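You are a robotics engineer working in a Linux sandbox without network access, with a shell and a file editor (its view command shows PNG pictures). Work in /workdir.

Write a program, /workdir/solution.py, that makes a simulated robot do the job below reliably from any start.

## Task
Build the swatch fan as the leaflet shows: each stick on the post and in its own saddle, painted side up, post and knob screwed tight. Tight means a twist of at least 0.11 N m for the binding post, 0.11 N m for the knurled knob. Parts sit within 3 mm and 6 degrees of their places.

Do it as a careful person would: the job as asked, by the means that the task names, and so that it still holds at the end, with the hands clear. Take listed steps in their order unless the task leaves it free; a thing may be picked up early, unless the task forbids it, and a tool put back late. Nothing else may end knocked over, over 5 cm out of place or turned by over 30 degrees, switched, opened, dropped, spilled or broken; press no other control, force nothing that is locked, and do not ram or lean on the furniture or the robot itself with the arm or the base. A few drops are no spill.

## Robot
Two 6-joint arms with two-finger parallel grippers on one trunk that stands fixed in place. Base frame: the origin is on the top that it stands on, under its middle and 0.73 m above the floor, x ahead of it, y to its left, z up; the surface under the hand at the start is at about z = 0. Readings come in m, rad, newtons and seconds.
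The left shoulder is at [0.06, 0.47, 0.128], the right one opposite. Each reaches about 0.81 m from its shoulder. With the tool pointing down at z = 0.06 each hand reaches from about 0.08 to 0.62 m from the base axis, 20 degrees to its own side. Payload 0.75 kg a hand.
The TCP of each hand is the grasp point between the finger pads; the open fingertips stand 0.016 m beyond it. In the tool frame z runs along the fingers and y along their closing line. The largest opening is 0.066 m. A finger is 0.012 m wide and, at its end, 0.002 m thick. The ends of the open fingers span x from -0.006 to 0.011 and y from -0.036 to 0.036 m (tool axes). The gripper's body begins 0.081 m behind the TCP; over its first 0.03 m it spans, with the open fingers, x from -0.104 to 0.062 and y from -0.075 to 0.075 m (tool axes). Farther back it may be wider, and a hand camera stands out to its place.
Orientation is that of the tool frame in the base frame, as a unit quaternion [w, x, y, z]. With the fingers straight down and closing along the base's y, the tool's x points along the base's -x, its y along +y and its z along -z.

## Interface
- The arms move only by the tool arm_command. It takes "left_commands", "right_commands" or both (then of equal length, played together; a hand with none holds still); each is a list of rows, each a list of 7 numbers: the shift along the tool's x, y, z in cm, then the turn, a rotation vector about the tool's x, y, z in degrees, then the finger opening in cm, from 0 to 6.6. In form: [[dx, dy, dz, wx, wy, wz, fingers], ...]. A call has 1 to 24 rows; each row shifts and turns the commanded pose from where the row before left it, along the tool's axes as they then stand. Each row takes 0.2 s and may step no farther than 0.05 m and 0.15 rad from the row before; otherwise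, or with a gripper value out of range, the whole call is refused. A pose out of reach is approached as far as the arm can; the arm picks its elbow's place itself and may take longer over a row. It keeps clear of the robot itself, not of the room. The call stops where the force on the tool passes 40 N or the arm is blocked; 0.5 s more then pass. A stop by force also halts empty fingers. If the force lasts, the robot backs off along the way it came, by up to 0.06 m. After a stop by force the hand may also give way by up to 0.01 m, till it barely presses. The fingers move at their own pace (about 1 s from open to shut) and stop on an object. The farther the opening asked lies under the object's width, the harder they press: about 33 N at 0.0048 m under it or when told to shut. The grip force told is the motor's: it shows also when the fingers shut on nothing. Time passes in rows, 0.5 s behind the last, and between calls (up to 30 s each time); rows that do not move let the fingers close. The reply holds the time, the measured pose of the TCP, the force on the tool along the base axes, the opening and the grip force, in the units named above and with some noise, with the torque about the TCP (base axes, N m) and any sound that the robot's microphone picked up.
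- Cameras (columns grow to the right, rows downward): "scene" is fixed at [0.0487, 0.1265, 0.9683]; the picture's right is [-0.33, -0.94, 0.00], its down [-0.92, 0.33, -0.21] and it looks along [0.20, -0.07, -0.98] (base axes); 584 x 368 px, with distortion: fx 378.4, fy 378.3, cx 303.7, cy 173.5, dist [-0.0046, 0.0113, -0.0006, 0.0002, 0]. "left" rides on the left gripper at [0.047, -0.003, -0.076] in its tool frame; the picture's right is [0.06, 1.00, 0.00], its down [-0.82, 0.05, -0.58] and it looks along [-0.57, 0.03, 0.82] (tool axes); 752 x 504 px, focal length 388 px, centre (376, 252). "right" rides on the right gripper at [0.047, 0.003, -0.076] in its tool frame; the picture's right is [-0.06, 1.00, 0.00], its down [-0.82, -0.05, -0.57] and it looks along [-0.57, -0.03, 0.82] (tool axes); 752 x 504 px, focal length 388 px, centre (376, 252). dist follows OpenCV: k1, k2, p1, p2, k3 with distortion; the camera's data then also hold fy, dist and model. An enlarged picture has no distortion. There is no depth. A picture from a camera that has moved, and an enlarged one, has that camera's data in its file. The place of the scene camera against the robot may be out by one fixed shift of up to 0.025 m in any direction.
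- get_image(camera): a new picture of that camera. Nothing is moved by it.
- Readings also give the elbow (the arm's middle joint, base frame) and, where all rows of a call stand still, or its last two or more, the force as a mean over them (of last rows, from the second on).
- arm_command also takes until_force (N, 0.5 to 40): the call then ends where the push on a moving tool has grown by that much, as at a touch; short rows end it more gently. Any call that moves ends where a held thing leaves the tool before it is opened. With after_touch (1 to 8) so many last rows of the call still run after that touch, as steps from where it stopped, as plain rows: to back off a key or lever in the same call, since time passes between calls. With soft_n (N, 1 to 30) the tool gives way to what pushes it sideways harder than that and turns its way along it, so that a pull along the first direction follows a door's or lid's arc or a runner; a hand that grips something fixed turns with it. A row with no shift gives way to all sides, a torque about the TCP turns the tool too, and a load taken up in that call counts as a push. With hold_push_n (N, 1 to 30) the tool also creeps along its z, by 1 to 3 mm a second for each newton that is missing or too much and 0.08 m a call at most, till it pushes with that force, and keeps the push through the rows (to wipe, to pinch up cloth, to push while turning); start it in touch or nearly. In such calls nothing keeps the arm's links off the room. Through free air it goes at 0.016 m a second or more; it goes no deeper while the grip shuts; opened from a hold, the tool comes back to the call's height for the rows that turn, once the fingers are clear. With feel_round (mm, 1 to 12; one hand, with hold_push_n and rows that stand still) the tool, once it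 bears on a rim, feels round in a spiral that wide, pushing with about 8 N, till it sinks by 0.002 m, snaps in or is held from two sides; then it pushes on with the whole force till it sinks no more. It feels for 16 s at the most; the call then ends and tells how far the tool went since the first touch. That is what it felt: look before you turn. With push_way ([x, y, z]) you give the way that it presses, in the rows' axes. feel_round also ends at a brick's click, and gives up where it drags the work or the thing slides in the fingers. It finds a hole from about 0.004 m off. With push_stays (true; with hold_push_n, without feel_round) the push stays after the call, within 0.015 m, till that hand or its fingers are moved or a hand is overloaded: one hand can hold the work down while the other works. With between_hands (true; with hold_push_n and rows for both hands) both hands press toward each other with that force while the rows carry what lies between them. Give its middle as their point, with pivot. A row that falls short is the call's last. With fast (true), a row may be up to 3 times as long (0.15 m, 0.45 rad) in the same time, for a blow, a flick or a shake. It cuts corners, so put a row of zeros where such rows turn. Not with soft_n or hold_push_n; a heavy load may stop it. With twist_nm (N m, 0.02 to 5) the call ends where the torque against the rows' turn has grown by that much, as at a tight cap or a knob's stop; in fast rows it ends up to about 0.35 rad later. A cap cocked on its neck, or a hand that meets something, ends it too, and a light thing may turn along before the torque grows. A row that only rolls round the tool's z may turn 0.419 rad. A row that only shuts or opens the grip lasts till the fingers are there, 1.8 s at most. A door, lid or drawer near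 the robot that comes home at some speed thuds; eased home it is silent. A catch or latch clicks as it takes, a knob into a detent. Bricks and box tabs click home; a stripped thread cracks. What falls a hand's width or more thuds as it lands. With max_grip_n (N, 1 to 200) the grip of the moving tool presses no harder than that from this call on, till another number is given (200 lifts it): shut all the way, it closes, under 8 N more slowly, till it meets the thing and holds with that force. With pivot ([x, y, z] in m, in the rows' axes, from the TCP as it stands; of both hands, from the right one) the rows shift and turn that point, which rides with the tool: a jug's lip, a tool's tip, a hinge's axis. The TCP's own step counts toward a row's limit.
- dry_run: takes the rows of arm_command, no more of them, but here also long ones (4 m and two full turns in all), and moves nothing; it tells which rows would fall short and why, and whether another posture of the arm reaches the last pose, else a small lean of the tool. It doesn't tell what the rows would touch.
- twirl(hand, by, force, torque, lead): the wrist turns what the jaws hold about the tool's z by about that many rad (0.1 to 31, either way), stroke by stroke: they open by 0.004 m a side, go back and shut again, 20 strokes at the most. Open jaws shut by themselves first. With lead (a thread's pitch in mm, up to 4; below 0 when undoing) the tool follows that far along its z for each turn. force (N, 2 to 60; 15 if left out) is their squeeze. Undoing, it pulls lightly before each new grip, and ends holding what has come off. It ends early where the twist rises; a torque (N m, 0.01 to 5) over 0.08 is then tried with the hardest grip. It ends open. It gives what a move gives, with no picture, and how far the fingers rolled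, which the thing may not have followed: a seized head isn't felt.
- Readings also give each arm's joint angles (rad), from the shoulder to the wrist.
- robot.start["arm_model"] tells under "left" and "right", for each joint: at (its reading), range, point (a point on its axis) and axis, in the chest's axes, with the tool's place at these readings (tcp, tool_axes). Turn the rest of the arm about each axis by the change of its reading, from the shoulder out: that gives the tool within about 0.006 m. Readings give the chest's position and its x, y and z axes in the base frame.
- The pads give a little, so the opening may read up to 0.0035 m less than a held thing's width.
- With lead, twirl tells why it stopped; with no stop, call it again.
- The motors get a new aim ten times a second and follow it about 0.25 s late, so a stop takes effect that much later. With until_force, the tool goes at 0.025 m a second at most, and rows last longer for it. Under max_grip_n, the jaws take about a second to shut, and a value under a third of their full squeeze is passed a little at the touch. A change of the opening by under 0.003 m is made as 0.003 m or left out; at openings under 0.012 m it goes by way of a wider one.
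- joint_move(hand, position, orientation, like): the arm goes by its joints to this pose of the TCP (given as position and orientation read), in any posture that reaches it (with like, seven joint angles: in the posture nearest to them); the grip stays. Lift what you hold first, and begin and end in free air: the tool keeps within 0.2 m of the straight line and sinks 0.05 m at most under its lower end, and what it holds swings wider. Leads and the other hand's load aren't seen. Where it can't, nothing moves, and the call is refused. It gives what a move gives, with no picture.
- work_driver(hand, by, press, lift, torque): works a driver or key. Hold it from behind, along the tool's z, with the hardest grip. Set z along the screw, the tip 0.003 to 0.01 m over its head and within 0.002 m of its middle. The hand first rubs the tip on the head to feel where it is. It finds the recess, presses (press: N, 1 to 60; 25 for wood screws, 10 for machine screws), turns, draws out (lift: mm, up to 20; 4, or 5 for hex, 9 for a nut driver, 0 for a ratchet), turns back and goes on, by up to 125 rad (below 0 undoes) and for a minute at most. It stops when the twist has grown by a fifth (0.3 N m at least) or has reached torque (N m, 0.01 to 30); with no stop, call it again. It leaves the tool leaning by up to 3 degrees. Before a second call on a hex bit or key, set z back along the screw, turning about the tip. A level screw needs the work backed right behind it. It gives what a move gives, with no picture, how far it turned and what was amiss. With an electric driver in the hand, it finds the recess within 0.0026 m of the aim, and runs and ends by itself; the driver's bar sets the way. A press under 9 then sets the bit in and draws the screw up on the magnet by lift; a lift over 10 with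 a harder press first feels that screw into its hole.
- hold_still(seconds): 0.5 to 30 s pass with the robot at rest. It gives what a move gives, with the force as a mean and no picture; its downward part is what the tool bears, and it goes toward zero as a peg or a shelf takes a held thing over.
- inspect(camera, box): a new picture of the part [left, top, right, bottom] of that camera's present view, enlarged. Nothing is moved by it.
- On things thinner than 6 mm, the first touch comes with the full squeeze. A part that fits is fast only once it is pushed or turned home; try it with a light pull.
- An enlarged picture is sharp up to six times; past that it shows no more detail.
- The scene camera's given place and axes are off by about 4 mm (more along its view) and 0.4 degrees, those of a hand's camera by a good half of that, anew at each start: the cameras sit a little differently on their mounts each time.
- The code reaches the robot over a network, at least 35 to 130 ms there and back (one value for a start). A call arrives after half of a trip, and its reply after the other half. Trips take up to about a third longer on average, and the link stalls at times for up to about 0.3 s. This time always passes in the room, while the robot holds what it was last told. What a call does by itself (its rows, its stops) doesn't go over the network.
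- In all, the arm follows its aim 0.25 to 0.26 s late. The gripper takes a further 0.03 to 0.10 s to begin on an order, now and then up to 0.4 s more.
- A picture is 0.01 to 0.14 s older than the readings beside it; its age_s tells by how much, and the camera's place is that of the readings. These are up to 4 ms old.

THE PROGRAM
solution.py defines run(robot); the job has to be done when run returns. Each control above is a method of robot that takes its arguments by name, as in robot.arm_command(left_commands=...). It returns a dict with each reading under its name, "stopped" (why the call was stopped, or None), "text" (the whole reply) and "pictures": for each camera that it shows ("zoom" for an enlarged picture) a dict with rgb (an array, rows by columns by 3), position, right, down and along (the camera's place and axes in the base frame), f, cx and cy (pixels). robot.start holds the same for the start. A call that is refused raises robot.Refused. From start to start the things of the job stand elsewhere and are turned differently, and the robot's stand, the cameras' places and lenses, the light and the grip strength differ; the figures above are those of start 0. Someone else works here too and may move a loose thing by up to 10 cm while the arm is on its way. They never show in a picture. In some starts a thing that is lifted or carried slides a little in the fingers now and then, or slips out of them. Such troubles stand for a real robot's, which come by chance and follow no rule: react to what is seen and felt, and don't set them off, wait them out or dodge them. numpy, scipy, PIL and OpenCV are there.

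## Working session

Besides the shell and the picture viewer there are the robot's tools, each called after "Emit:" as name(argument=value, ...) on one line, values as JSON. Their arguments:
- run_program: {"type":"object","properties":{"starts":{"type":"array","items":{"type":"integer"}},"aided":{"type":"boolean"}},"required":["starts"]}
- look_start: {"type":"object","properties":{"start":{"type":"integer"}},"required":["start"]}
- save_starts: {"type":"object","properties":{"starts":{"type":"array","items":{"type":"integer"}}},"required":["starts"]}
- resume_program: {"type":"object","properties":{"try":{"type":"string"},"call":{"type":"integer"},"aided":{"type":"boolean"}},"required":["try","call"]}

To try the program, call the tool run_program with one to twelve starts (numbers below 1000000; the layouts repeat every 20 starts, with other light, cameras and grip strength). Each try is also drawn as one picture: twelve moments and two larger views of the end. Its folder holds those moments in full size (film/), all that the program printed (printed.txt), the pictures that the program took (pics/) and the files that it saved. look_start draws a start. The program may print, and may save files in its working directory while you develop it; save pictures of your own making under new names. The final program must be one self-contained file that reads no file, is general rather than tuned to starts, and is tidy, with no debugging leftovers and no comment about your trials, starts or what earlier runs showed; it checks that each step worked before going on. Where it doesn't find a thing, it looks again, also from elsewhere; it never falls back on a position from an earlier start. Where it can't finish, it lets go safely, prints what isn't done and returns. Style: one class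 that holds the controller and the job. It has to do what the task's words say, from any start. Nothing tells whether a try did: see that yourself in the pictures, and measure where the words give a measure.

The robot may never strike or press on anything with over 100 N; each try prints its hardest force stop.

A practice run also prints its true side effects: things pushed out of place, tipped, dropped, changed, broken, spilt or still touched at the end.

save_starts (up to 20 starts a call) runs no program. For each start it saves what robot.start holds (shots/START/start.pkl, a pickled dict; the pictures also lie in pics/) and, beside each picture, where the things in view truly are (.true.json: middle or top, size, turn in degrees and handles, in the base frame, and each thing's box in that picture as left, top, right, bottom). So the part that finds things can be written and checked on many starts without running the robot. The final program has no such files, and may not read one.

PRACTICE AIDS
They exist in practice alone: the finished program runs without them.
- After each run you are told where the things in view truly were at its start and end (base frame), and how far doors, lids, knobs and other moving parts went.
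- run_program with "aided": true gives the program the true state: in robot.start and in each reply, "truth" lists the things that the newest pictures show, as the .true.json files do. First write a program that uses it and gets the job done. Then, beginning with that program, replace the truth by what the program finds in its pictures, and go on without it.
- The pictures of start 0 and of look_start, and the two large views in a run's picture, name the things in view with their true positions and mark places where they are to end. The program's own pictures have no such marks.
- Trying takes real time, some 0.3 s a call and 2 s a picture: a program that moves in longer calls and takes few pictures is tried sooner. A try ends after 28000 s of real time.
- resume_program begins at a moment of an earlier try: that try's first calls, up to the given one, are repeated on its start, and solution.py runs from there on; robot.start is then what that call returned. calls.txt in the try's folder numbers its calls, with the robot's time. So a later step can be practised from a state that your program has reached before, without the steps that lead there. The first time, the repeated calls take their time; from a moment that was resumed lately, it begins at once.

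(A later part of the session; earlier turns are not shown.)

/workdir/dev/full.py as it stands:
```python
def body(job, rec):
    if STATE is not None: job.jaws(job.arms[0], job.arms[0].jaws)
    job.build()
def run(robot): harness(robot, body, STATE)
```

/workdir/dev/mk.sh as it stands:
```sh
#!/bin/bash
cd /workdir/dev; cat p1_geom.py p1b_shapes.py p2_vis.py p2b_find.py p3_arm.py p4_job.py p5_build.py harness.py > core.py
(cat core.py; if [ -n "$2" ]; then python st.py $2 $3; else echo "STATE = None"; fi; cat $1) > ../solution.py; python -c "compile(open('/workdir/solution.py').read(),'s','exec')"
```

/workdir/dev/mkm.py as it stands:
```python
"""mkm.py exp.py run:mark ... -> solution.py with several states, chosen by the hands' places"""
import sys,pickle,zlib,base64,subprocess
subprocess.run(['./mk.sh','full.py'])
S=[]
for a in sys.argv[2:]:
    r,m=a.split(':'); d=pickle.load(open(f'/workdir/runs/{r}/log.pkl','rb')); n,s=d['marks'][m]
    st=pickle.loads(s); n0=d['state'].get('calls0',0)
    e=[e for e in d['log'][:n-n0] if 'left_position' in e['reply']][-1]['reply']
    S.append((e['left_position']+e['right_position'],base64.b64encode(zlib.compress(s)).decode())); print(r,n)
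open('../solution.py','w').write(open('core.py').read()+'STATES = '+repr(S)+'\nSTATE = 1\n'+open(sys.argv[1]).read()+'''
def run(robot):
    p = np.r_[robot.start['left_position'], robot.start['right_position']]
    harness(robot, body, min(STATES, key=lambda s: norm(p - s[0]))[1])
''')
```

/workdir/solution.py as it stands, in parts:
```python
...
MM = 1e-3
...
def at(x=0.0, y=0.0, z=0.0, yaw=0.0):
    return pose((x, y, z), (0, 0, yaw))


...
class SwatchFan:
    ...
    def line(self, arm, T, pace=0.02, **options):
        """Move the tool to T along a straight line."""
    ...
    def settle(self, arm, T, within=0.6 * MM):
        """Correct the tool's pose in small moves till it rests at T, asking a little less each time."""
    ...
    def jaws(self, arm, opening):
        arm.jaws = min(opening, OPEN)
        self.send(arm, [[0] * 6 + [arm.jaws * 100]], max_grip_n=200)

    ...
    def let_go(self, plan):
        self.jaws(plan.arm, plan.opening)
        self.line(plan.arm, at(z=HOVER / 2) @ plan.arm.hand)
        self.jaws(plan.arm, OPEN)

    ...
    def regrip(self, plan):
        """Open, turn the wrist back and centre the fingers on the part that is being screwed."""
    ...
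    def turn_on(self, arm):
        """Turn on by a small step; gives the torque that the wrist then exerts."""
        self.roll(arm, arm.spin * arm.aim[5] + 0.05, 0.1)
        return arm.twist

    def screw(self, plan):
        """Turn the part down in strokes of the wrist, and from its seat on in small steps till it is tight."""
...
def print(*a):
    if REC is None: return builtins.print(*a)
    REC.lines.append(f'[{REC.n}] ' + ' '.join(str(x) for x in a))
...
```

Emit:
run_program(starts=[1000,1001,1002,1003,1004,1005,1006,1007,1008,1009,1010,1011], aided=false)

```text
start 1000: the program ran to its end; ended at 1344 s after 974 calls; force stops 0; side effects: none; picture: runs/055_start1000/film.png
truly, at the start (base frame, m): swatch stick middle [0.25, -0.165, 0.018], turned -74.0 degrees; swatch stick middle [0.35, 0.322, 0.018], turned 83.0 degrees; swatch stick middle [0.352, -0.138, 0.018], turned -74.0 degrees; swatch stick middle [0.245, 0.333, 0.018], turned 83.0 degrees; swatch stick middle [0.181, -0.184, 0.018], turned -76.0 degrees; swatch stick middle [0.384, 0.319, 0.018], turned 84.0 degrees; swatch stick middle [0.282, -0.157, 0.018], turned -76.0 degrees; swatch stick middle [0.279, 0.329, 0.018], turned 84.0 degrees; swatch stick middle [0.216, -0.175, 0.018], turned -75.0 degrees; swatch stick middle [0.417, 0.316, 0.018], turned 85.0 degrees; swatch stick middle [0.313, 0.326, 0.018], turned 85.0 degrees; swatch stick middle [0.317, -0.148, 0.018], turned -75.0 degrees; spacer collar middle [0.435, 0.037, 0.005], turned -106.0 degrees; binding post middle [0.14, 0.286, 0.009], turned 63.0 degrees; knurled knob middle [0.415, 0.192, 0.007], turned 21.0 degrees; fan stand middle [0.275, 0.065, 0.032], turned -90.0 degrees
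truly, at the end (base frame, m): swatch stick middle [0.252, 0.127, 0.027], turned 73.0 degrees; swatch stick middle [0.265, 0.121, 0.03], turned 59.0 degrees; swatch stick middle [0.275, 0.113, 0.033], turned 46.0 degrees; swatch stick middle [0.285, 0.102, 0.036], turned 32.0 degrees; swatch stick middle [0.292, 0.089, 0.039], turned 17.0 degrees; swatch stick middle [0.294, 0.073, 0.042], turned 3.0 degrees; swatch stick middle [0.293, 0.059, 0.045], turned -10.0 degrees; swatch stick middle [0.289, 0.045, 0.048], turned -25.0 degrees; swatch stick middle [0.281, 0.034, 0.051], turned -38.0 degrees; swatch stick middle [0.27, 0.023, 0.055], turned -52.0 degrees; swatch stick middle [0.258, 0.016, 0.058], turned -66.0 degrees; swatch stick middle [0.244, 0.012, 0.061], turned -80.0 degrees; spacer collar middle [0.234, 0.07, 0.064], turned 31.0 degrees; binding post middle [0.234, 0.07, 0.046], turned -53.0 degrees; knurled knob middle [0.234, 0.07, 0.078], turned -15.0 degrees; open polish bottle middle [0.269, -0.35, 0.033], turned -78.0 degrees
built 15 [] ['[190] a part has slipped out of the fingers'] calls 974 cpu 119 MB 316

start 1001: the program ran to its end; ended at 1501 s after 1124 calls; force stops 0; side effects: none; picture: runs/055_start1001/film.png
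truly, at the start (base frame, m): swatch stick middle [0.235, -0.278, 0.018], turned -89.0 degrees; swatch stick middle [0.245, 0.166, 0.018], turned 73.0 degrees; swatch stick middle [0.34, -0.277, 0.018], turned -89.0 degrees; swatch stick middle [0.144, 0.195, 0.018], turned 73.0 degrees; swatch stick middle [0.163, -0.278, 0.018], turned -91.0 degrees; swatch stick middle [0.278, 0.157, 0.018], turned 74.0 degrees; swatch stick middle [0.268, -0.277, 0.018], turned -91.0 degrees; swatch stick middle [0.177, 0.186, 0.018], turned 74.0 degrees; swatch stick middle [0.199, -0.278, 0.018], turned -90.0 degrees; swatch stick middle [0.31, 0.148, 0.018], turned 75.0 degrees; swatch stick middle [0.209, 0.176, 0.018], turned 75.0 degrees; swatch stick middle [0.304, -0.277, 0.018], turned -90.0 degrees; spacer collar middle [0.093, -0.017, 0.005], turned 171.0 degrees; binding post middle [0.143, -0.064, 0.008], turned 117.0 degrees; knurled knob middle [0.141, -0.152, 0.007], turned -3.0 degrees; fan stand middle [0.275, -0.035, 0.032], turned -90.0 degrees
truly, at the end (base frame, m): swatch stick middle [0.259, 0.024, 0.027], turned 75.0 degrees; swatch stick middle [0.273, 0.018, 0.03], turned 62.0 degrees; swatch stick middle [0.285, 0.01, 0.033], turned 47.0 degrees; swatch stick middle [0.294, -0.001, 0.036], turned 34.0 degrees; swatch stick middle [0.301, -0.014, 0.039], turned 20.0 degrees; swatch stick middle [0.304, -0.029, 0.042], turned 6.0 degrees; swatch stick middle [0.303, -0.043, 0.045], turned -8.0 degrees; swatch stick middle [0.3, -0.057, 0.048], turned -22.0 degrees; swatch stick middle [0.292, -0.07, 0.051], turned -36.0 degrees; swatch stick middle [0.283, -0.08, 0.055], turned -50.0 degrees; swatch stick middle [0.27, -0.087, 0.058], turned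 -64.0 degrees; swatch stick middle [0.257, -0.092, 0.061], turned -78.0 degrees; spacer collar middle [0.244, -0.035, 0.064], turned 109.0 degrees; binding post middle [0.244, -0.034, 0.046], turned 7.0 degrees; knurled knob middle [0.244, -0.034, 0.078], turned -10.0 degrees; open polish bottle middle [0.269, -0.45, 0.033], turned -78.0 degrees
built 15 [] ['[179] a part has slipped out of the fingers'] calls 1124 cpu 142 MB 310

start 1002: the program ran to its end; ended at 1310 s after 987 calls; force stops 0; side effects: none; picture: runs/055_start1002/film.png
truly, at the start (base frame, m): swatch stick middle [0.194, -0.277, 0.018], turned -90.0 degrees; swatch stick middle [0.198, 0.176, 0.018], turned 67.0 degrees; swatch stick middle [0.299, -0.278, 0.018], turned -90.0 degrees; swatch stick middle [0.1, 0.214, 0.018], turned 67.0 degrees; swatch stick middle [0.122, -0.276, 0.018], turned -92.0 degrees; swatch stick middle [0.229, 0.163, 0.018], turned 68.0 degrees; swatch stick middle [0.227, -0.277, 0.018], turned -92.0 degrees; swatch stick middle [0.132, 0.202, 0.018], turned 68.0 degrees; swatch stick middle [0.158, -0.276, 0.018], turned -91.0 degrees; swatch stick middle [0.261, 0.15, 0.018], turned 69.0 degrees; swatch stick middle [0.163, 0.189, 0.018], turned 69.0 degrees; swatch stick middle [0.263, -0.278, 0.018], turned -91.0 degrees; spacer collar middle [0.119, -0.02, 0.005], turned -75.0 degrees; binding post middle [0.281, -0.153, 0.009], turned 124.0 degrees; knurled knob middle [0.33, 0.02, 0.007], turned 18.0 degrees; leaflet middle [0.525, 0.042, 0.133], turned -99.0 degrees
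truly, at the end (base frame, m): swatch stick middle [0.211, 0.029, 0.027], turned 73.0 degrees; swatch stick middle [0.225, 0.022, 0.03], turned 59.0 degrees; swatch stick middle [0.236, 0.013, 0.033], turned 45.0 degrees; swatch stick middle [0.245, 0.001, 0.036], turned 31.0 degrees; swatch stick middle [0.251, -0.012, 0.039], turned 17.0 degrees; swatch stick middle [0.254, -0.026, 0.042], turned 2.0 degrees; swatch stick middle [0.253, -0.04, 0.045], turned -11.0 degrees; swatch stick middle [0.248, -0.055, 0.048], turned -25.0 degrees; swatch stick middle [0.24, -0.067, 0.051], turned -40.0 degrees; swatch stick middle [0.23, -0.077, 0.055], turned -53.0 degrees; swatch stick middle [0.216, -0.084, 0.058], turned -67.0 degrees; swatch stick middle [0.203, -0.088, 0.061], turned -82.0 degrees; spacer collar middle [0.193, -0.029, 0.064], turned -37.0 degrees; binding post middle [0.194, -0.029, 0.046], turned -121.0 degrees; knurled knob middle [0.194, -0.029, 0.078], turned 71.0 degrees; header sign middle [0.355, -0.445, 0.064], turned -90.0 degrees
built 15 [] [] calls 987 cpu 119 MB 311

start 1003: the program ran to its end; ended at 1205 s after 887 calls; force stops 0; side effects: none; picture: runs/055_start1003/film.png
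truly, at the start (base frame, m): swatch stick middle [0.229, -0.113, 0.018], turned -93.0 degrees; swatch stick middle [0.269, 0.333, 0.018], turned 86.0 degrees; swatch stick middle [0.334, -0.12, 0.018], turned -93.0 degrees; swatch stick middle [0.164, 0.339, 0.018], turned 86.0 degrees; swatch stick middle [0.157, -0.109, 0.018], turned -95.0 degrees; swatch stick middle [0.303, 0.332, 0.018], turned 87.0 degrees; swatch stick middle [0.262, -0.116, 0.018], turned -95.0 degrees; swatch stick middle [0.198, 0.337, 0.018], turned 87.0 degrees; swatch stick middle [0.193, -0.111, 0.018], turned -94.0 degrees; swatch stick middle [0.336, 0.33, 0.018], turned 88.0 degrees; swatch stick middle [0.232, 0.335, 0.018], turned 88.0 degrees; swatch stick middle [0.298, -0.118, 0.018], turned -94.0 degrees; spacer collar middle [0.379, 0.101, 0.005], turned 142.0 degrees; binding post middle [0.507, 0.369, 0.008], turned 72.0 degrees; knurled knob middle [0.112, 0.196, 0.007], turned -7.0 degrees; stick rest middle [0.246, -0.113, 0.008], turned -94.0 degrees
truly, at the end (base frame, m): swatch stick middle [0.259, 0.174, 0.027], turned 76.0 degrees; swatch stick middle [0.272, 0.169, 0.03], turned 62.0 degrees; swatch stick middle [0.284, 0.16, 0.033], turned 48.0 degrees; swatch stick middle [0.293, 0.15, 0.036], turned 34.0 degrees; swatch stick middle [0.3, 0.137, 0.039], turned 20.0 degrees; swatch stick middle [0.304, 0.123, 0.042], turned 6.0 degrees; swatch stick middle [0.303, 0.108, 0.045], turned -8.0 degrees; swatch stick middle [0.299, 0.094, 0.048], turned -23.0 degrees; swatch stick middle [0.292, 0.081, 0.051], turned -36.0 degrees; swatch stick middle [0.282, 0.071, 0.055], turned -50.0 degrees; swatch stick middle [0.27, 0.062, 0.058], turned -64.0 degrees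; swatch stick middle [0.256, 0.058, 0.061], turned -78.0 degrees; binding post middle [0.244, 0.116, 0.046], turned -4.0 degrees; knurled knob middle [0.244, 0.116, 0.078], turned -31.0 degrees; open polish bottle middle [0.335, -0.335, 0.033], turned -82.0 degrees; open polish bottle middle [0.269, -0.3, 0.033], turned -78.0 degrees
built 15 [] [] calls 887 cpu 118 MB 308

start 1004: the program ran to its end; ended at 1230 s after 917 calls; force stops 0; side effects: none; picture: runs/055_start1004/film.png
truly, at the start (base frame, m): swatch stick middle [0.126, -0.192, 0.018], turned -102.0 degrees; swatch stick middle [0.206, 0.25, 0.018], turned 75.0 degrees; swatch stick middle [0.228, -0.216, 0.018], turned -102.0 degrees; swatch stick middle [0.104, 0.274, 0.018], turned 75.0 degrees; swatch stick middle [0.056, -0.176, 0.018], turned -104.0 degrees; swatch stick middle [0.239, 0.242, 0.018], turned 76.0 degrees; swatch stick middle [0.158, -0.2, 0.018], turned -104.0 degrees; swatch stick middle [0.137, 0.266, 0.018], turned 76.0 degrees; swatch stick middle [0.091, -0.184, 0.018], turned -103.0 degrees; swatch stick middle [0.272, 0.234, 0.018], turned 77.0 degrees; swatch stick middle [0.17, 0.258, 0.018], turned 77.0 degrees; swatch stick middle [0.193, -0.208, 0.018], turned -103.0 degrees; spacer collar middle [0.333, -0.222, 0.005], turned -15.0 degrees; binding post middle [0.442, 0.293, 0.008], turned 151.0 degrees; knurled knob middle [0.357, -0.046, 0.007], turned 59.0 degrees; leaflet middle [0.497, 0.004, 0.133], turned -92.0 degrees
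truly, at the end (base frame, m): swatch stick middle [0.209, 0.074, 0.027], turned 76.0 degrees; swatch stick middle [0.222, 0.068, 0.03], turned 62.0 degrees; swatch stick middle [0.234, 0.061, 0.033], turned 48.0 degrees; swatch stick middle [0.244, 0.049, 0.036], turned 34.0 degrees; swatch stick middle [0.251, 0.036, 0.039], turned 20.0 degrees; swatch stick middle [0.253, 0.022, 0.042], turned 6.0 degrees; swatch stick middle [0.254, 0.007, 0.045], turned -8.0 degrees; swatch stick middle [0.25, -0.007, 0.048], turned -22.0 degrees; swatch stick middle [0.243, -0.019, 0.051], turned -35.0 degrees; swatch stick middle [0.233, -0.03, 0.055], turned -49.0 degrees; swatch stick middle [0.221, -0.038, 0.058], turned -64.0 degrees; swatch stick middle [0.206, -0.043, 0.061], turned -78.0 degrees; spacer collar middle [0.194, 0.016, 0.064], turned 20.0 degrees; binding post middle [0.194, 0.015, 0.046], turned -23.0 degrees; knurled knob middle [0.194, 0.015, 0.078], turned -52.0 degrees; header sign middle [0.355, -0.395, 0.064], turned -90.0 degrees
built 15 [] [] calls 917 cpu 102 MB 309

start 1005: the program ran to its end; ended at 1204 s after 877 calls; force stops 0; side effects: none; picture: runs/055_start1005/film.png
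truly, at the start (base frame, m): swatch stick middle [0.243, -0.24, 0.018], turned -71.0 degrees; swatch stick middle [0.285, 0.201, 0.018], turned 120.0 degrees; swatch stick middle [0.343, -0.208, 0.018], turned -71.0 degrees; swatch stick middle [0.196, 0.146, 0.018], turned 120.0 degrees; swatch stick middle [0.175, -0.262, 0.018], turned -73.0 degrees; swatch stick middle [0.314, 0.219, 0.018], turned 121.0 degrees; swatch stick middle [0.274, -0.23, 0.018], turned -73.0 degrees; swatch stick middle [0.225, 0.164, 0.018], turned 121.0 degrees; swatch stick middle [0.209, -0.251, 0.018], turned -72.0 degrees; swatch stick middle [0.343, 0.236, 0.018], turned 122.0 degrees; swatch stick middle [0.254, 0.182, 0.018], turned 122.0 degrees; swatch stick middle [0.309, -0.219, 0.018], turned -72.0 degrees; spacer collar middle [0.436, -0.293, 0.005], turned -101.0 degrees; binding post middle [0.363, 0.02, 0.009], turned 59.0 degrees; knurled knob middle [0.104, 0.029, 0.007], turned 134.0 degrees; stick rest middle [0.271, 0.19, 0.008], turned -59.0 degrees
truly, at the end (base frame, m): swatch stick middle [0.202, 0.02, 0.027], turned 80.0 degrees; swatch stick middle [0.217, 0.015, 0.03], turned 66.0 degrees; swatch stick middle [0.229, 0.008, 0.033], turned 51.0 degrees; swatch stick middle [0.24, -0.002, 0.036], turned 38.0 degrees; swatch stick middle [0.247, -0.015, 0.039], turned 24.0 degrees; swatch stick middle [0.252, -0.029, 0.042], turned 10.0 degrees; swatch stick middle [0.252, -0.043, 0.045], turned -4.0 degrees; swatch stick middle [0.25, -0.058, 0.048], turned -18.0 degrees; swatch stick middle [0.243, -0.072, 0.051], turned -33.0 degrees; swatch stick middle [0.234, -0.083, 0.055], turned -46.0 degrees; swatch stick middle [0.223, -0.091, 0.058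], turned -60.0 degrees; swatch stick middle [0.209, -0.096, 0.061], turned -73.0 degrees; spacer collar middle [0.192, -0.039, 0.064], turned 21.0 degrees; binding post middle [0.192, -0.039, 0.046], turned 166.0 degrees; knurled knob middle [0.192, -0.039, 0.078], turned 151.0 degrees; header sign middle [0.355, -0.445, 0.064], turned -90.0 degrees
built 15 [] [] calls 877 cpu 117 MB 309

start 1006: the program ran to its end; ended at 1435 s after 996 calls; force stops 0; side effects: none; picture: runs/055_start1006/film.png
truly, at the start (base frame, m): swatch stick middle [0.201, -0.225, 0.018], turned -80.0 degrees; swatch stick middle [0.211, 0.254, 0.018], turned 90.0 degrees; swatch stick middle [0.305, -0.207, 0.018], turned -80.0 degrees; swatch stick middle [0.106, 0.253, 0.018], turned 90.0 degrees; swatch stick middle [0.13, -0.237, 0.018], turned -82.0 degrees; swatch stick middle [0.245, 0.255, 0.018], turned 91.0 degrees; swatch stick middle [0.234, -0.219, 0.018], turned -82.0 degrees; swatch stick middle [0.14, 0.253, 0.018], turned 91.0 degrees; swatch stick middle [0.166, -0.231, 0.018], turned -81.0 degrees; swatch stick middle [0.279, 0.255, 0.018], turned 92.0 degrees; swatch stick middle [0.174, 0.254, 0.018], turned 92.0 degrees; swatch stick middle [0.269, -0.213, 0.018], turned -81.0 degrees; spacer collar middle [0.334, -0.004, 0.005], turned 18.0 degrees; binding post middle [0.354, 0.344, 0.009], turned -67.0 degrees; knurled knob middle [0.126, -0.11, 0.007], turned -10.0 degrees; leaflet middle [0.533, -0.076, 0.133], turned -85.0 degrees
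truly, at the end (base frame, m): swatch stick middle [0.201, 0.067, 0.027], turned 81.0 degrees; swatch stick middle [0.216, 0.063, 0.03], turned 68.0 degrees; swatch stick middle [0.227, 0.056, 0.033], turned 53.0 degrees; swatch stick middle [0.239, 0.046, 0.036], turned 40.0 degrees; swatch stick middle [0.246, 0.034, 0.039], turned 25.0 degrees; swatch stick middle [0.252, 0.02, 0.042], turned 11.0 degrees; swatch stick middle [0.253, 0.005, 0.045], turned -3.0 degrees; swatch stick middle [0.25, -0.01, 0.048], turned -17.0 degrees; swatch stick middle [0.244, -0.023, 0.051], turned -31.0 degrees; swatch stick middle [0.235, -0.034, 0.055], turned -44.0 degrees; swatch stick middle [0.224, -0.043, 0.058], turned -59.0 degrees; swatch stick middle [0.21, -0.05, 0.061], turned -72.0 degrees; spacer collar middle [0.192, 0.008, 0.064], turned 34.0 degrees; binding post middle [0.193, 0.008, 0.046], turned 66.0 degrees; knurled knob middle [0.193, 0.008, 0.078], turned 10.0 degrees; header sign middle [0.355, -0.395, 0.064], turned -90.0 degrees
built 15 [] ['[212] a part has slipped out of the fingers'] calls 996 cpu 136 MB 323

start 1007: the program ran to its end; ended at 1342 s after 941 calls; force stops 0; side effects: none; picture: runs/055_start1007/film.png
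truly, at the start (base frame, m): swatch stick middle [0.235, -0.215, 0.018], turned -78.0 degrees; swatch stick middle [0.232, 0.273, 0.018], turned 89.0 degrees; swatch stick middle [0.338, -0.195, 0.018], turned -78.0 degrees; swatch stick middle [0.127, 0.274, 0.018], turned 89.0 degrees; swatch stick middle [0.164, -0.228, 0.018], turned -80.0 degrees; swatch stick middle [0.266, 0.273, 0.018], turned 90.0 degrees; swatch stick middle [0.267, -0.208, 0.018], turned -80.0 degrees; swatch stick middle [0.161, 0.274, 0.018], turned 90.0 degrees; swatch stick middle [0.199, -0.221, 0.018], turned -79.0 degrees; swatch stick middle [0.3, 0.273, 0.018], turned 91.0 degrees; swatch stick middle [0.195, 0.273, 0.018], turned 91.0 degrees; swatch stick middle [0.302, -0.202, 0.018], turned -79.0 degrees; spacer collar middle [0.333, 0.045, 0.005], turned 167.0 degrees; binding post middle [0.087, 0.053, 0.009], turned 165.0 degrees; knurled knob middle [0.247, -0.107, 0.007], turned -5.0 degrees; leaflet middle [0.486, 0.075, 0.133], turned -92.0 degrees
truly, at the end (base frame, m): swatch stick middle [0.21, 0.076, 0.027], turned 75.0 degrees; swatch stick middle [0.224, 0.07, 0.03], turned 60.0 degrees; swatch stick middle [0.235, 0.061, 0.033], turned 47.0 degrees; swatch stick middle [0.245, 0.05, 0.036], turned 33.0 degrees; swatch stick middle [0.251, 0.038, 0.039], turned 19.0 degrees; swatch stick middle [0.254, 0.022, 0.042], turned 5.0 degrees; swatch stick middle [0.253, 0.009, 0.045], turned -9.0 degrees; swatch stick middle [0.249, -0.006, 0.048], turned -23.0 degrees; swatch stick middle [0.242, -0.018, 0.051], turned -37.0 degrees; swatch stick middle [0.232, -0.028, 0.055], turned -51.0 degrees; swatch stick middle [0.219, -0.036, 0.058], turned -65.0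 degrees; swatch stick middle [0.206, -0.04, 0.061], turned -80.0 degrees; spacer collar middle [0.194, 0.019, 0.064], turned 24.0 degrees; binding post middle [0.194, 0.018, 0.046], turned 85.0 degrees; knurled knob middle [0.194, 0.018, 0.078], turned -70.0 degrees; header sign middle [0.355, -0.395, 0.064], turned -90.0 degrees
built 15 [] [] calls 941 cpu 118 MB 308

start 1008: the program ran to its end; ended at 1436 s after 1034 calls; force stops 0; side effects: none; picture: runs/055_start1008/film.png
truly, at the start (base frame, m): swatch stick middle [0.192, -0.183, 0.018], turned -97.0 degrees; swatch stick middle [0.329, 0.203, 0.018], turned 84.0 degrees; swatch stick middle [0.296, -0.197, 0.018], turned -97.0 degrees; swatch stick middle [0.224, 0.212, 0.018], turned 84.0 degrees; swatch stick middle [0.121, -0.174, 0.018], turned -99.0 degrees; swatch stick middle [0.363, 0.201, 0.018], turned 85.0 degrees; swatch stick middle [0.225, -0.187, 0.018], turned -99.0 degrees; swatch stick middle [0.258, 0.209, 0.018], turned 85.0 degrees; swatch stick middle [0.156, -0.178, 0.018], turned -98.0 degrees; swatch stick middle [0.397, 0.198, 0.018], turned 86.0 degrees; swatch stick middle [0.292, 0.206, 0.018], turned 86.0 degrees; swatch stick middle [0.261, -0.192, 0.018], turned -98.0 degrees; spacer collar middle [0.468, 0.313, 0.005], turned -65.0 degrees; binding post middle [0.139, -0.023, 0.009], turned -134.0 degrees; knurled knob middle [0.356, -0.153, 0.007], turned -65.0 degrees; fan stand middle [0.275, 0.015, 0.032], turned -90.0 degrees
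truly, at the end (base frame, m): swatch stick middle [0.258, 0.073, 0.027], turned 77.0 degrees; swatch stick middle [0.271, 0.067, 0.03], turned 63.0 degrees; swatch stick middle [0.283, 0.06, 0.033], turned 49.0 degrees; swatch stick middle [0.293, 0.049, 0.036], turned 35.0 degrees; swatch stick middle [0.299, 0.037, 0.039], turned 21.0 degrees; swatch stick middle [0.303, 0.022, 0.042], turned 7.0 degrees; swatch stick middle [0.303, 0.008, 0.045], turned -7.0 degrees; swatch stick middle [0.3, -0.007, 0.048], turned -21.0 degrees; swatch stick middle [0.292, -0.02, 0.051], turned -35.0 degrees; swatch stick middle [0.283, -0.031, 0.055], turned -49.0 degrees; swatch stick middle [0.271, -0.039, 0.058], turned -63.0 degrees; swatch stick middle [0.257, -0.043, 0.061], turned -77.0 degrees; spacer collar middle [0.243, 0.015, 0.064], turned -84.0 degrees; binding post middle [0.244, 0.015, 0.046], turned 4.0 degrees; knurled knob middle [0.244, 0.015, 0.078], turned -65.0 degrees; open polish bottle middle [0.269, -0.4, 0.033], turned -78.0 degrees
built 15 [] ['[225] a part has slipped out of the fingers'] calls 1034 cpu 121 MB 324

start 1009: the program ran to its end; ended at 1371 s after 1013 calls; force stops 0; side effects: none; picture: runs/055_start1009/film.png
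truly, at the start (base frame, m): swatch stick middle [0.224, -0.194, 0.018], turned -70.0 degrees; swatch stick middle [0.229, 0.244, 0.018], turned 89.0 degrees; swatch stick middle [0.323, -0.159, 0.018], turned -70.0 degrees; swatch stick middle [0.124, 0.244, 0.018], turned 89.0 degrees; swatch stick middle [0.156, -0.217, 0.018], turned -72.0 degrees; swatch stick middle [0.263, 0.244, 0.018], turned 90.0 degrees; swatch stick middle [0.255, -0.183, 0.018], turned -72.0 degrees; swatch stick middle [0.158, 0.244, 0.018], turned 90.0 degrees; swatch stick middle [0.19, -0.206, 0.018], turned -71.0 degrees; swatch stick middle [0.297, 0.244, 0.018], turned 91.0 degrees; swatch stick middle [0.192, 0.244, 0.018], turned 91.0 degrees; swatch stick middle [0.289, -0.171, 0.018], turned -71.0 degrees; spacer collar middle [0.385, -0.049, 0.005], turned 153.0 degrees; binding post middle [0.342, 0.148, 0.008], turned 37.0 degrees; knurled knob middle [0.016, -0.102, 0.007], turned -158.0 degrees; stick rest middle [0.239, -0.186, 0.008], turned -71.0 degrees
truly, at the end (base frame, m): swatch stick middle [0.211, 0.077, 0.027], turned 74.0 degrees; swatch stick middle [0.225, 0.07, 0.03], turned 60.0 degrees; swatch stick middle [0.237, 0.062, 0.033], turned 45.0 degrees; swatch stick middle [0.246, 0.051, 0.036], turned 32.0 degrees; swatch stick middle [0.252, 0.038, 0.039], turned 18.0 degrees; swatch stick middle [0.255, 0.023, 0.042], turned 4.0 degrees; swatch stick middle [0.255, 0.009, 0.045], turned -10.0 degrees; swatch stick middle [0.25, -0.005, 0.048], turned -24.0 degrees; swatch stick middle [0.242, -0.019, 0.051], turned -38.0 degrees; swatch stick middle [0.233, -0.028, 0.055], turned -52.0 degrees; swatch stick middle [0.219, -0.036, 0.058], turned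 -66.0 degrees; swatch stick middle [0.205, -0.04, 0.061], turned -80.0 degrees; spacer collar middle [0.195, 0.019, 0.064], turned 170.0 degrees; binding post middle [0.195, 0.019, 0.046], turned -52.0 degrees; knurled knob middle [0.195, 0.019, 0.078], turned -42.0 degrees; header sign middle [0.355, -0.395, 0.064], turned -90.0 degrees
built 15 [] ['[255] a part has slipped out of the fingers'] calls 1013 cpu 135 MB 323

start 1010: the program ran to its end; ended at 1331 s after 957 calls; force stops 0; side effects: none; picture: runs/055_start1010/film.png
truly, at the start (base frame, m): swatch stick middle [0.268, -0.253, 0.018], turned -90.0 degrees; swatch stick middle [0.31, 0.215, 0.018], turned 80.0 degrees; swatch stick middle [0.373, -0.255, 0.018], turned -90.0 degrees; swatch stick middle [0.206, 0.232, 0.018], turned 80.0 degrees; swatch stick middle [0.196, -0.251, 0.018], turned -92.0 degrees; swatch stick middle [0.343, 0.209, 0.018], turned 81.0 degrees; swatch stick middle [0.301, -0.254, 0.018], turned -92.0 degrees; swatch stick middle [0.24, 0.226, 0.018], turned 81.0 degrees; swatch stick middle [0.232, -0.252, 0.018], turned -91.0 degrees; swatch stick middle [0.377, 0.204, 0.018], turned 82.0 degrees; swatch stick middle [0.273, 0.221, 0.018], turned 82.0 degrees; swatch stick middle [0.337, -0.254, 0.018], turned -91.0 degrees; spacer collar middle [0.227, 0.093, 0.005], turned 20.0 degrees; binding post middle [0.101, -0.003, 0.008], turned 125.0 degrees; knurled knob middle [0.31, 0.089, 0.007], turned 101.0 degrees; stick rest middle [0.291, 0.216, 0.008], turned -99.0 degrees
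truly, at the end (base frame, m): swatch stick middle [0.256, 0.026, 0.027], turned 74.0 degrees; swatch stick middle [0.27, 0.021, 0.03], turned 60.0 degrees; swatch stick middle [0.281, 0.011, 0.033], turned 46.0 degrees; swatch stick middle [0.29, 0.001, 0.036], turned 32.0 degrees; swatch stick middle [0.296, -0.013, 0.039], turned 18.0 degrees; swatch stick middle [0.299, -0.027, 0.042], turned 4.0 degrees; swatch stick middle [0.298, -0.042, 0.045], turned -10.0 degrees; swatch stick middle [0.294, -0.055, 0.048], turned -24.0 degrees; swatch stick middle [0.287, -0.068, 0.051], turned -38.0 degrees; swatch stick middle [0.277, -0.078, 0.055], turned -52.0 degrees; swatch stick middle [0.264, -0.087, 0.058], turned -66.0 degrees; swatch stick middle [0.25, -0.09, 0.061], turned -80.0 degrees; spacer collar middle [0.239, -0.032, 0.064], turned -23.0 degrees; binding post middle [0.24, -0.032, 0.046], turned 56.0 degrees; knurled knob middle [0.24, -0.032, 0.078], turned 95.0 degrees; open polish bottle middle [0.269, -0.45, 0.033], turned -78.0 degrees
built 15 [] [] calls 957 cpu 120 MB 308

start 1011: the program ran to its end; ended at 1252 s after 974 calls; force stops 0; side effects: none; picture: runs/055_start1011/film.png
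truly, at the start (base frame, m): swatch stick middle [0.252, -0.169, 0.018], turned -88.0 degrees; swatch stick middle [0.208, 0.269, 0.018], turned 86.0 degrees; swatch stick middle [0.357, -0.167, 0.018], turned -88.0 degrees; swatch stick middle [0.103, 0.275, 0.018], turned 86.0 degrees; swatch stick middle [0.18, -0.171, 0.018], turned -90.0 degrees; swatch stick middle [0.242, 0.267, 0.018], turned 87.0 degrees; swatch stick middle [0.285, -0.168, 0.018], turned -90.0 degrees; swatch stick middle [0.137, 0.273, 0.018], turned 87.0 degrees; swatch stick middle [0.216, -0.17, 0.018], turned -89.0 degrees; swatch stick middle [0.276, 0.265, 0.018], turned 88.0 degrees; swatch stick middle [0.171, 0.271, 0.018], turned 88.0 degrees; swatch stick middle [0.321, -0.167, 0.018], turned -89.0 degrees; spacer collar middle [0.116, 0.037, 0.005], turned -62.0 degrees; binding post middle [0.416, 0.177, 0.008], turned 139.0 degrees; knurled knob middle [0.329, 0.09, 0.007], turned -1.0 degrees; stick rest middle [0.269, -0.167, 0.008], turned -89.0 degrees
truly, at the end (base frame, m): swatch stick middle [0.205, 0.07, 0.027], turned 79.0 degrees; swatch stick middle [0.22, 0.065, 0.03], turned 65.0 degrees; swatch stick middle [0.232, 0.058, 0.033], turned 51.0 degrees; swatch stick middle [0.243, 0.048, 0.036], turned 37.0 degrees; swatch stick middle [0.25, 0.035, 0.039], turned 23.0 degrees; swatch stick middle [0.253, 0.02, 0.042], turned 9.0 degrees; swatch stick middle [0.254, 0.006, 0.045], turned -5.0 degrees; swatch stick middle [0.25, -0.009, 0.048], turned -19.0 degrees; swatch stick middle [0.244, -0.021, 0.051], turned -34.0 degrees; swatch stick middle [0.235, -0.032, 0.055], turned -47.0 degrees; swatch stick middle [0.222, -0.041, 0.058], turned -61.0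 degrees; swatch stick middle [0.209, -0.046, 0.061], turned -75.0 degrees; spacer collar middle [0.194, 0.012, 0.064], turned -119.0 degrees; binding post middle [0.194, 0.012, 0.046], turned 76.0 degrees; knurled knob middle [0.194, 0.012, 0.078], turned -142.0 degrees; header sign middle [0.355, -0.395, 0.064], turned -90.0 degrees
built 15 [] [] calls 974 cpu 102 MB 308
```

```bash
cd /workdir/dev; for s in $(seq 1000 1011); do echo "== $s $(grep -E 'tight|place (collar|knob)' /workdir/runs/055_start$s/out.txt | sed 's/   */ /g' | cut -c1-150 | tr '\n' '|')"; done; cat t28.py; ls /workdir/runs/055_start1003 /workdir/runs/055_start1003/film; cat /workdir/runs/055_start1003/printed.txt | tail -5
```

```text
== 1000 [271] tight [0.11 0.17 0.18 0.19]|[836] place collar 0.67 [ 0.48 0.27 -0.3 -0.33 -0.73 0. ]|[967] tight [0.14 0.14 0.14 0.21 0.23]|[971] place knob 0.68 [-0.17 -0.15 0.49 0.29 -0.03 -0.19]|
== 1001 [323] tight [0.22 0.16 0.27]|[1008] place collar 0.69 [ 0.76 -0.04 -0.61 -0.15 0.57 -0.22]|[1115] tight [0.19 0.24 0.2 ]|[1119] place knob 0.69 [ 0.12 0.19 0.33 -0.51 -0.11 -0.59]|
== 1002 [244] tight [0.25 0.2 0.26]|[849] place collar 0.68 [ 0.1 0.27 -1.09 -0.5 0.59 -0.03]|[978] tight [0.17 0.23 0.23]|[982] place knob 0.64 [ 0.04 0.27 0.28 -0.36 0.06 0.12]|
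== 1003 [198] tight [0.21 0.3 0.25]|[756] place collar 0.66 [-0.52 -0.1 -0.38 -0.23 -0.79 -0.01]|[839] not tight [-0.04 0.05 0.06 0.06 0.05 0.02 -0. 0.02 0.04 0.04 0.04 0.03 0.03 0.05 -0.03 0.04]|[880] tight [0.34 0.3 0.3 ]|[884] place knob 0.66 [-0.17 -0.23 -0.16 0.59 -0.48 -0.11]|
== 1004 [226] not tight [ 0.14 0.14 0.14 0.14 0.16 0.18 0.14 0.18 0.13 0.13 0.14 -0. -0.02 0.16 0.21 0.09]|[243] tight [0.24 0.16 0.16]|[792] place collar 0.7 [ 0.36 0.38 -0.59 -0.68 0.4 0.15]|[908] tight [0.18 0.2 0.23]|[912] place knob 0.72 [-0.09 0.27 -0.04 -0.4 0.07 -0.31]|
== 1005 [240] tight [0.18 0.23 0.23]|[760] place collar 0.68 [ 0.59 0.12 -0.85 -0.38 0.58 0.16]|[868] tight [0.15 0.13 0.17 0.22 0.13 0.21]|[872] place knob 0.72 [-0.14 0.16 0.33 -0.39 0.04 -0.05]|
== 1006 [304] tight [0.08 0.08 0.08 0.08 0.12 0.12 0.12 0.12 0.12 0.09 0.18 0.08 0.12 0.22 0.14 0.16]|[852] place collar 0.58 [ 0.14 -0.42 -0.93 0.08 -1.08 -0.03]|[988] tight [0.18 0.14 0.14 0.16 0.2 0.16 0.14 0.12 0.17 0.16 0.18 0.16 0.15 0.12 0.2 0.12]|[992] place knob 0.69 [-0.67 0.09 0.28 0.03 -0.44 -0.19]|
== 1007 [232] tight [0.24 0.26 0.28]|[799] place collar 0.71 [ 0.08 0.8 -0.63 -0.79 0.65 0.06]|[925] tight [0.2 0.23 0.18]|[929] place knob 0.71 [-0.28 -0.54 0.56 0.52 0.01 -0.36]|
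== 1008 [309] tight [0.21 0.2 0.21]|[893] place collar 0.69 [-0.6 0.11 -0.68 -0.21 -1.01 0. ]|[1025] tight [0.17 0.17 0.2 0.22]|[1029] place knob 0.72 [ 0.12 -0.26 0.63 0.32 0.33 -0.44]|
== 1009 [341] tight [0.2 0.19 0.23]|[881] place collar 0.66 [ 0.61 0.17 -0.79 -0.42 0.37 0.2 ]|[1004] tight [0.2 0.22 0.22]|[1008] place knob 0.66 [-0.22 0.36 0.15 -0.56 -0.3 -0.24]|
== 1010 [238] tight [0.37 0.22 0.27]|[826] place collar 0.56 [ 0.57 -0.66 -1.08 0.17 -1.31 0.03]|[949] tight [0.18 0.25 0.21]|[953] place knob 0.67 [-0.36 0.19 0.15 -0.03 0.23 0.25]|
== 1011 [209] tight [0.3 0.19 0.28]|[829] place collar 0.62 [ 0.34 0.35 -0.65 -0.3 -1.21 -0.05]|[966] tight [0.18 0.15 0.22]|[970] place knob 0.67 [-0.06 0.05 0.2 0.03 -0.18 -0.24]|
from dl import *
d=load(sys.argv[1]); a,b=int(sys.argv[2]),int(sys.argv[3])
for e in d['log'][a-1:b]:
    r=e['reply']
    if 'time' not in r: continue
    h=e['args'].get('hand') or ('left' if 'left_commands' in e['args'] else 'right')
    t=r.get('truth') or []
    x=[(a['name'][-4:],np.round(np.array(a['centre'])*1e3).astype(int).tolist(),a.get('yaw'),a.get('tilt')) for a in t if a['name'] in('fan stand','knurled knob','binding post') and (a['name']!='knurled knob' or a['centre'][2]>0.05)]
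    print(e['n'],len(e['args'].get(h+'_commands',[])),'q6',r[h+'_joint angles'][6],(np.array(r[h+'_position'])*1e3).round(1),'tz',r[h+'_ft_torque'][2],r[h+'_opening'],r[h+'_finger_force'],(r['stopped'] or '')[11:40],x)
/workdir/runs/055_start1003:
calls.txt
film
film.png
log.pkl
out.txt
pics
printed.txt
solution.py

/workdir/runs/055_start1003/film:
00_0s.png
01_46s.png
02_84s.png
03_130s.png
04_220s.png
05_311s.png
06_392s.png
07_539s.png
08_750s.png
09_926s.png
10_1082s.png
11_1205s.png
built 15 [] [] calls 887 cpu 118 MB 308
```

View /workdir/runs/055_start1003/film.png

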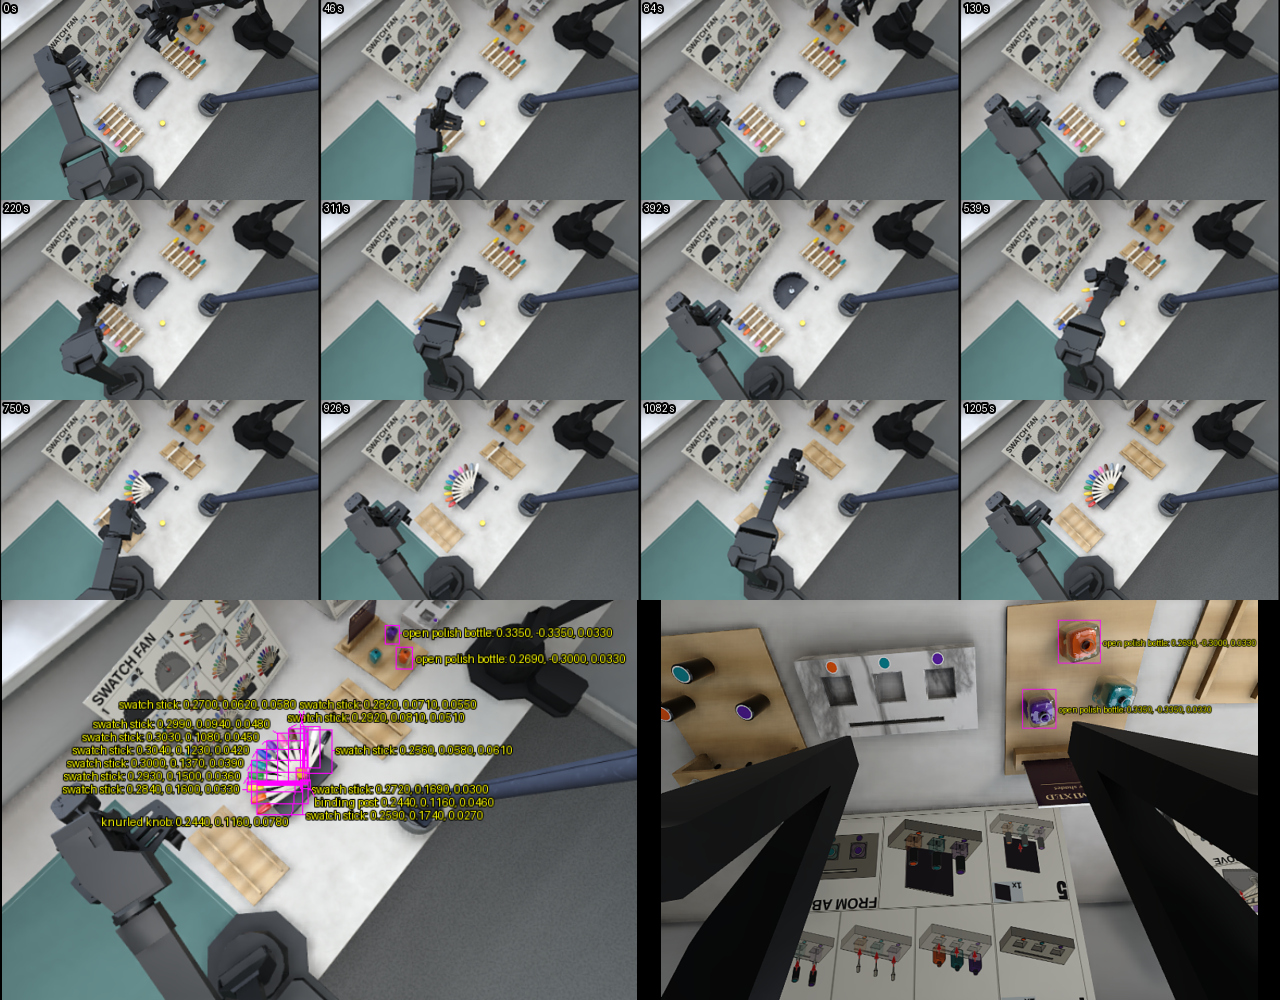

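```bash
cd /workdir/dev; python t28.py 055_start1006 268 306 | cut -c1-130; python t28.py 055_start1004 200 244 | cut -c1-130
```

```text
268 0 q6 -0.133 [194.   11.7  50.7] tz 0.0 0.0657 0.0  []
270 4 q6 -0.168 [196.7  13.7  26.3] tz 0.16 0.0657 0.0  []
271 0 q6 -0.168 [196.9  14.6  25.9] tz -0.03 0.0657 0.1  []
272 1 q6 -0.168 [196.7  14.1  26. ] tz 0.02 0.0387 0.2  []
273 7 q6 2.587 [196.9  13.5  26.2] tz -0.08 0.0387 0.1  []
275 1 q6 2.595 [196.6  13.5  26.3] tz -0.13 0.0242 20.5  []
276 18 q6 2.506 [196.6  13.4  26.3] tz -0.24 0.0245 20.8 row 3 (left hand): the torque []
277 0 q6 2.512 [196.5  13.4  26.3] tz -0.05 0.0242 20.8  []
278 1 q6 2.508 [196.4  14.   26.4] tz 0.15 0.0391 0.1  []
279 1 q6 2.594 [197.   13.5  26.5] tz -0.12 0.0391 0.1  []
281 1 q6 2.559 [196.6  13.7  26.5] tz 0.1 0.0391 0.1  []
282 1 q6 2.505 [196.5  14.   26.6] tz 0.12 0.0391 0.0  []
283 1 q6 2.457 [196.6  14.3  26.7] tz 0.07 0.0391 0.1  []
284 1 q6 2.409 [196.4  14.3  26.7] tz 0.12 0.0391 0.0  []
285 1 q6 2.356 [196.5  14.2  26.8] tz 0.11 0.0391 0.1  []
286 1 q6 2.306 [196.3  13.8  26.9] tz 0.14 0.0391 0.1  []
287 1 q6 2.257 [196.4  13.8  26.9] tz 0.13 0.0391 0.2  []
288 1 q6 2.253 [196.6  13.9  27. ] tz 0.13 0.0245 21.2  []
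289 1 q6 2.21 [196.6  13.8  27.1] tz 0.2 0.0245 21.4  []
290 1 q6 2.162 [196.5  13.8  27.1] tz 0.19 0.0245 20.8  []
291 1 q6 2.114 [196.5  13.8  27.1] tz 0.2 0.0242 20.9  []
292 1 q6 2.059 [196.2  13.5  27.1] tz 0.2 0.0242 20.9  []
293 1 q6 2.011 [196.2  13.5  27.1] tz 0.24 0.0242 20.9  []
294 1 q6 1.963 [196.   13.3  27.1] tz 0.23 0.0242 21.5  []
295 1 q6 1.916 [196.1  13.5  27.2] tz 0.24 0.0242 21.3  []
296 1 q6 1.857 [196.1  13.5  27.2] tz 0.23 0.0242 21.1  []
297 1 q6 1.815 [196.1  13.6  27.2] tz 0.23 0.0242 21.2  []
298 1 q6 1.759 [195.9  13.5  27.2] tz 0.21 0.0242 20.8  []
299 1 q6 1.723 [195.6  13.3  27.1] tz 0.3 0.0242 21.5  []
300 1 q6 1.662 [195.6  13.4  27.1] tz 0.19 0.0245 20.2  []
301 1 q6 1.613 [195.4  13.4  27.1] tz 0.23 0.0245 21.0  []
302 1 q6 1.567 [195.1  13.3  27.2] tz 0.33 0.0245 20.9  []
303 1 q6 1.513 [194.5  13.4  27.2] tz 0.25 0.0242 20.6  []
304 1 q6 1.47 [193.8  13.4  27.2] tz 0.27 0.0242 20.9  []
305 1 q6 1.456 [194.5  11.5  27.2] tz 0.08 0.0391 0.1  []
306 3 q6 1.456 [194.8  11.4  51.3] tz 0.05 0.0391 0.1  []
200 1 q6 2.592 [200.7  23.2  30.5] tz -0.07 0.0392 0.0  []
201 1 q6 2.59 [199.9  22.5  31. ] tz 0.11 0.0392 0.0  []
203 1 q6 2.545 [200.1  21.8  32.2] tz 0.12 0.0392 0.0  []
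204 1 q6 2.492 [200.   21.7  32.3] tz 0.13 0.0392 0.1  []
205 1 q6 2.443 [200.   21.6  32.4] tz 0.11 0.0392 0.0  []
206 1 q6 2.396 [199.9  21.5  32.4] tz 0.14 0.0392 0.0  []
207 1 q6 2.346 [199.9  21.4  32.5] tz 0.14 0.0392 0.1  []
208 1 q6 2.297 [199.9  21.3  32.6] tz 0.11 0.0392 0.1  []
209 1 q6 2.246 [199.8  20.9  32.5] tz 0.16 0.0392 0.1  []
210 1 q6 2.239 [198.9  21.1  32.5] tz 0.15 0.024 33.3  []
211 1 q6 2.203 [198.9  21.   32.6] tz 0.27 0.024 32.2  []
212 1 q6 2.152 [198.7  21.   32.6] tz 0.27 0.024 33.1  []
213 1 q6 2.101 [198.6  20.9  32.6] tz 0.27 0.024 33.2  []
214 1 q6 2.051 [198.4  20.8  32.6] tz 0.27 0.024 33.3  []
215 1 q6 2.0 [198.2  20.7  32.5] tz 0.29 0.024 33.0  []
216 1 q6 1.95 [198.1  20.7  32.6] tz 0.31 0.024 32.8  []
217 1 q6 1.899 [197.9  20.7  32.6] tz 0.27 0.024 33.1  []
218 1 q6 1.847 [197.8  20.6  32.7] tz 0.31 0.024 32.9  []
219 1 q6 1.799 [197.5  20.6  32.7] tz 0.26 0.024 33.1  []
220 1 q6 1.751 [196.9  20.3  32.8] tz 0.26 0.024 33.0  []
221 1 q6 1.698 [196.3  19.9  32.5] tz 0.27 0.024 32.7  []
222 1 q6 1.646 [195.5  20.3  32.8] tz 0.13 0.0235 33.2  []
223 1 q6 1.593 [194.8  20.1  32.7] tz 0.11 0.0232 32.9  []
224 1 q6 1.55 [189.9  18.9  32.8] tz 0.29 0.0197 33.0  []
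225 1 q6 1.501 [189.5  19.3  32.8] tz 0.34 0.0189 33.2  []
226 1 q6 1.442 [189.   19.7  32.8] tz 0.22 0.0181 32.6  []
227 1 q6 1.435 [197.4  20.1  32.6] tz -0.09 0.0392 0.1  []
228 3 q6 2.592 [197.5  19.1  32.8] tz -0.11 0.0392 0.1  []
230 1 q6 2.581 [201.7  21.5  32.7] tz 0.05 0.0392 0.1  []
231 1 q6 2.585 [200.5  21.7  32.8] tz -0.11 0.0392 0.1  []
233 1 q6 2.55 [200.   21.5  32.9] tz 0.1 0.0392 0.1  []
234 1 q6 2.499 [199.7  21.4  33. ] tz 0.05 0.0392 0.0  []
235 1 q6 2.449 [199.3  21.7  33.4] tz 0.11 0.0392 0.0  []
236 1 q6 2.402 [199.5  20.6  33.4] tz 0.12 0.0392 0.0  []
237 1 q6 2.346 [199.3  21.3  33.6] tz 0.08 0.0392 0.1  []
238 1 q6 2.3 [199.1  20.9  33.6] tz 0.06 0.0392 0.0  []
239 1 q6 2.251 [199.2  21.   33.7] tz 0.11 0.0392 0.0  []
240 1 q6 2.246 [199.4  20.5  33.5] tz 0.13 0.024 33.3  []
241 1 q6 2.213 [199.6  20.8  33.5] tz 0.33 0.024 33.2  []
242 1 q6 2.159 [199.4  20.7  33.5] tz 0.25 0.024 33.2  []
243 1 q6 2.103 [199.1  20.4  33.5] tz 0.25 0.024 32.6  []
244 1 q6 2.096 [199.8  20.3  33.5] tz 0.05 0.0389 0.2  []
```

```bash
cd /workdir/dev; cat > e18.py <<'E'
def body(job, rec):
    plan = job.mounted; arm = plan.arm; plan.arm = arm = [a for a in job.arms if a.name == arm.name][0]
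    job.jaws(arm, arm.jaws)
    job.screw(plan)
    def yaws():
        return [(t['name'][-4:], t.get('yaw')) for t in rec.last.get('truth') or [] if t['name'] in ('fan stand', 'binding post' if plan.name == 'post' else 'knurled knob')]
    for dx, dz, press in [(0, 0, 0), (0, -1.5, 0), (0, 3, 0), (3, 0, 0), (-3, 0, 0), (0, 0, 4), (0, 0, 0)]:
        job.regrip(plan)
        if dx or dz: job.settle(arm, arm.hand @ at(dx * MM, 0, -dz * MM))
        friction = np.mean([job.turn_on(arm) for _ in range(9)][1:])
        job.jaws(arm, 0); y0 = yaws()
        if press: job.line(arm, at(z=-press * MM) @ arm.hand, pace=0.002)
        tw = np.array([job.turn_on(arm) - friction for _ in range(10)])
        builtins.print((dx, dz, press), round(friction, 2), rec.last[arm.name + '_finger_force'], round(tw[1:].mean(), 3), tw, y0, yaws(), round(arm.opening * 1e3, 1))
    job.let_go(plan)
E
python mkm.py e18.py 055_start1006:post_on 055_start1004:post_on; python -c "compile(open('/workdir/solution.py').read(),'s','exec')"
```

```text
055_start1006 155
055_start1004 163
```

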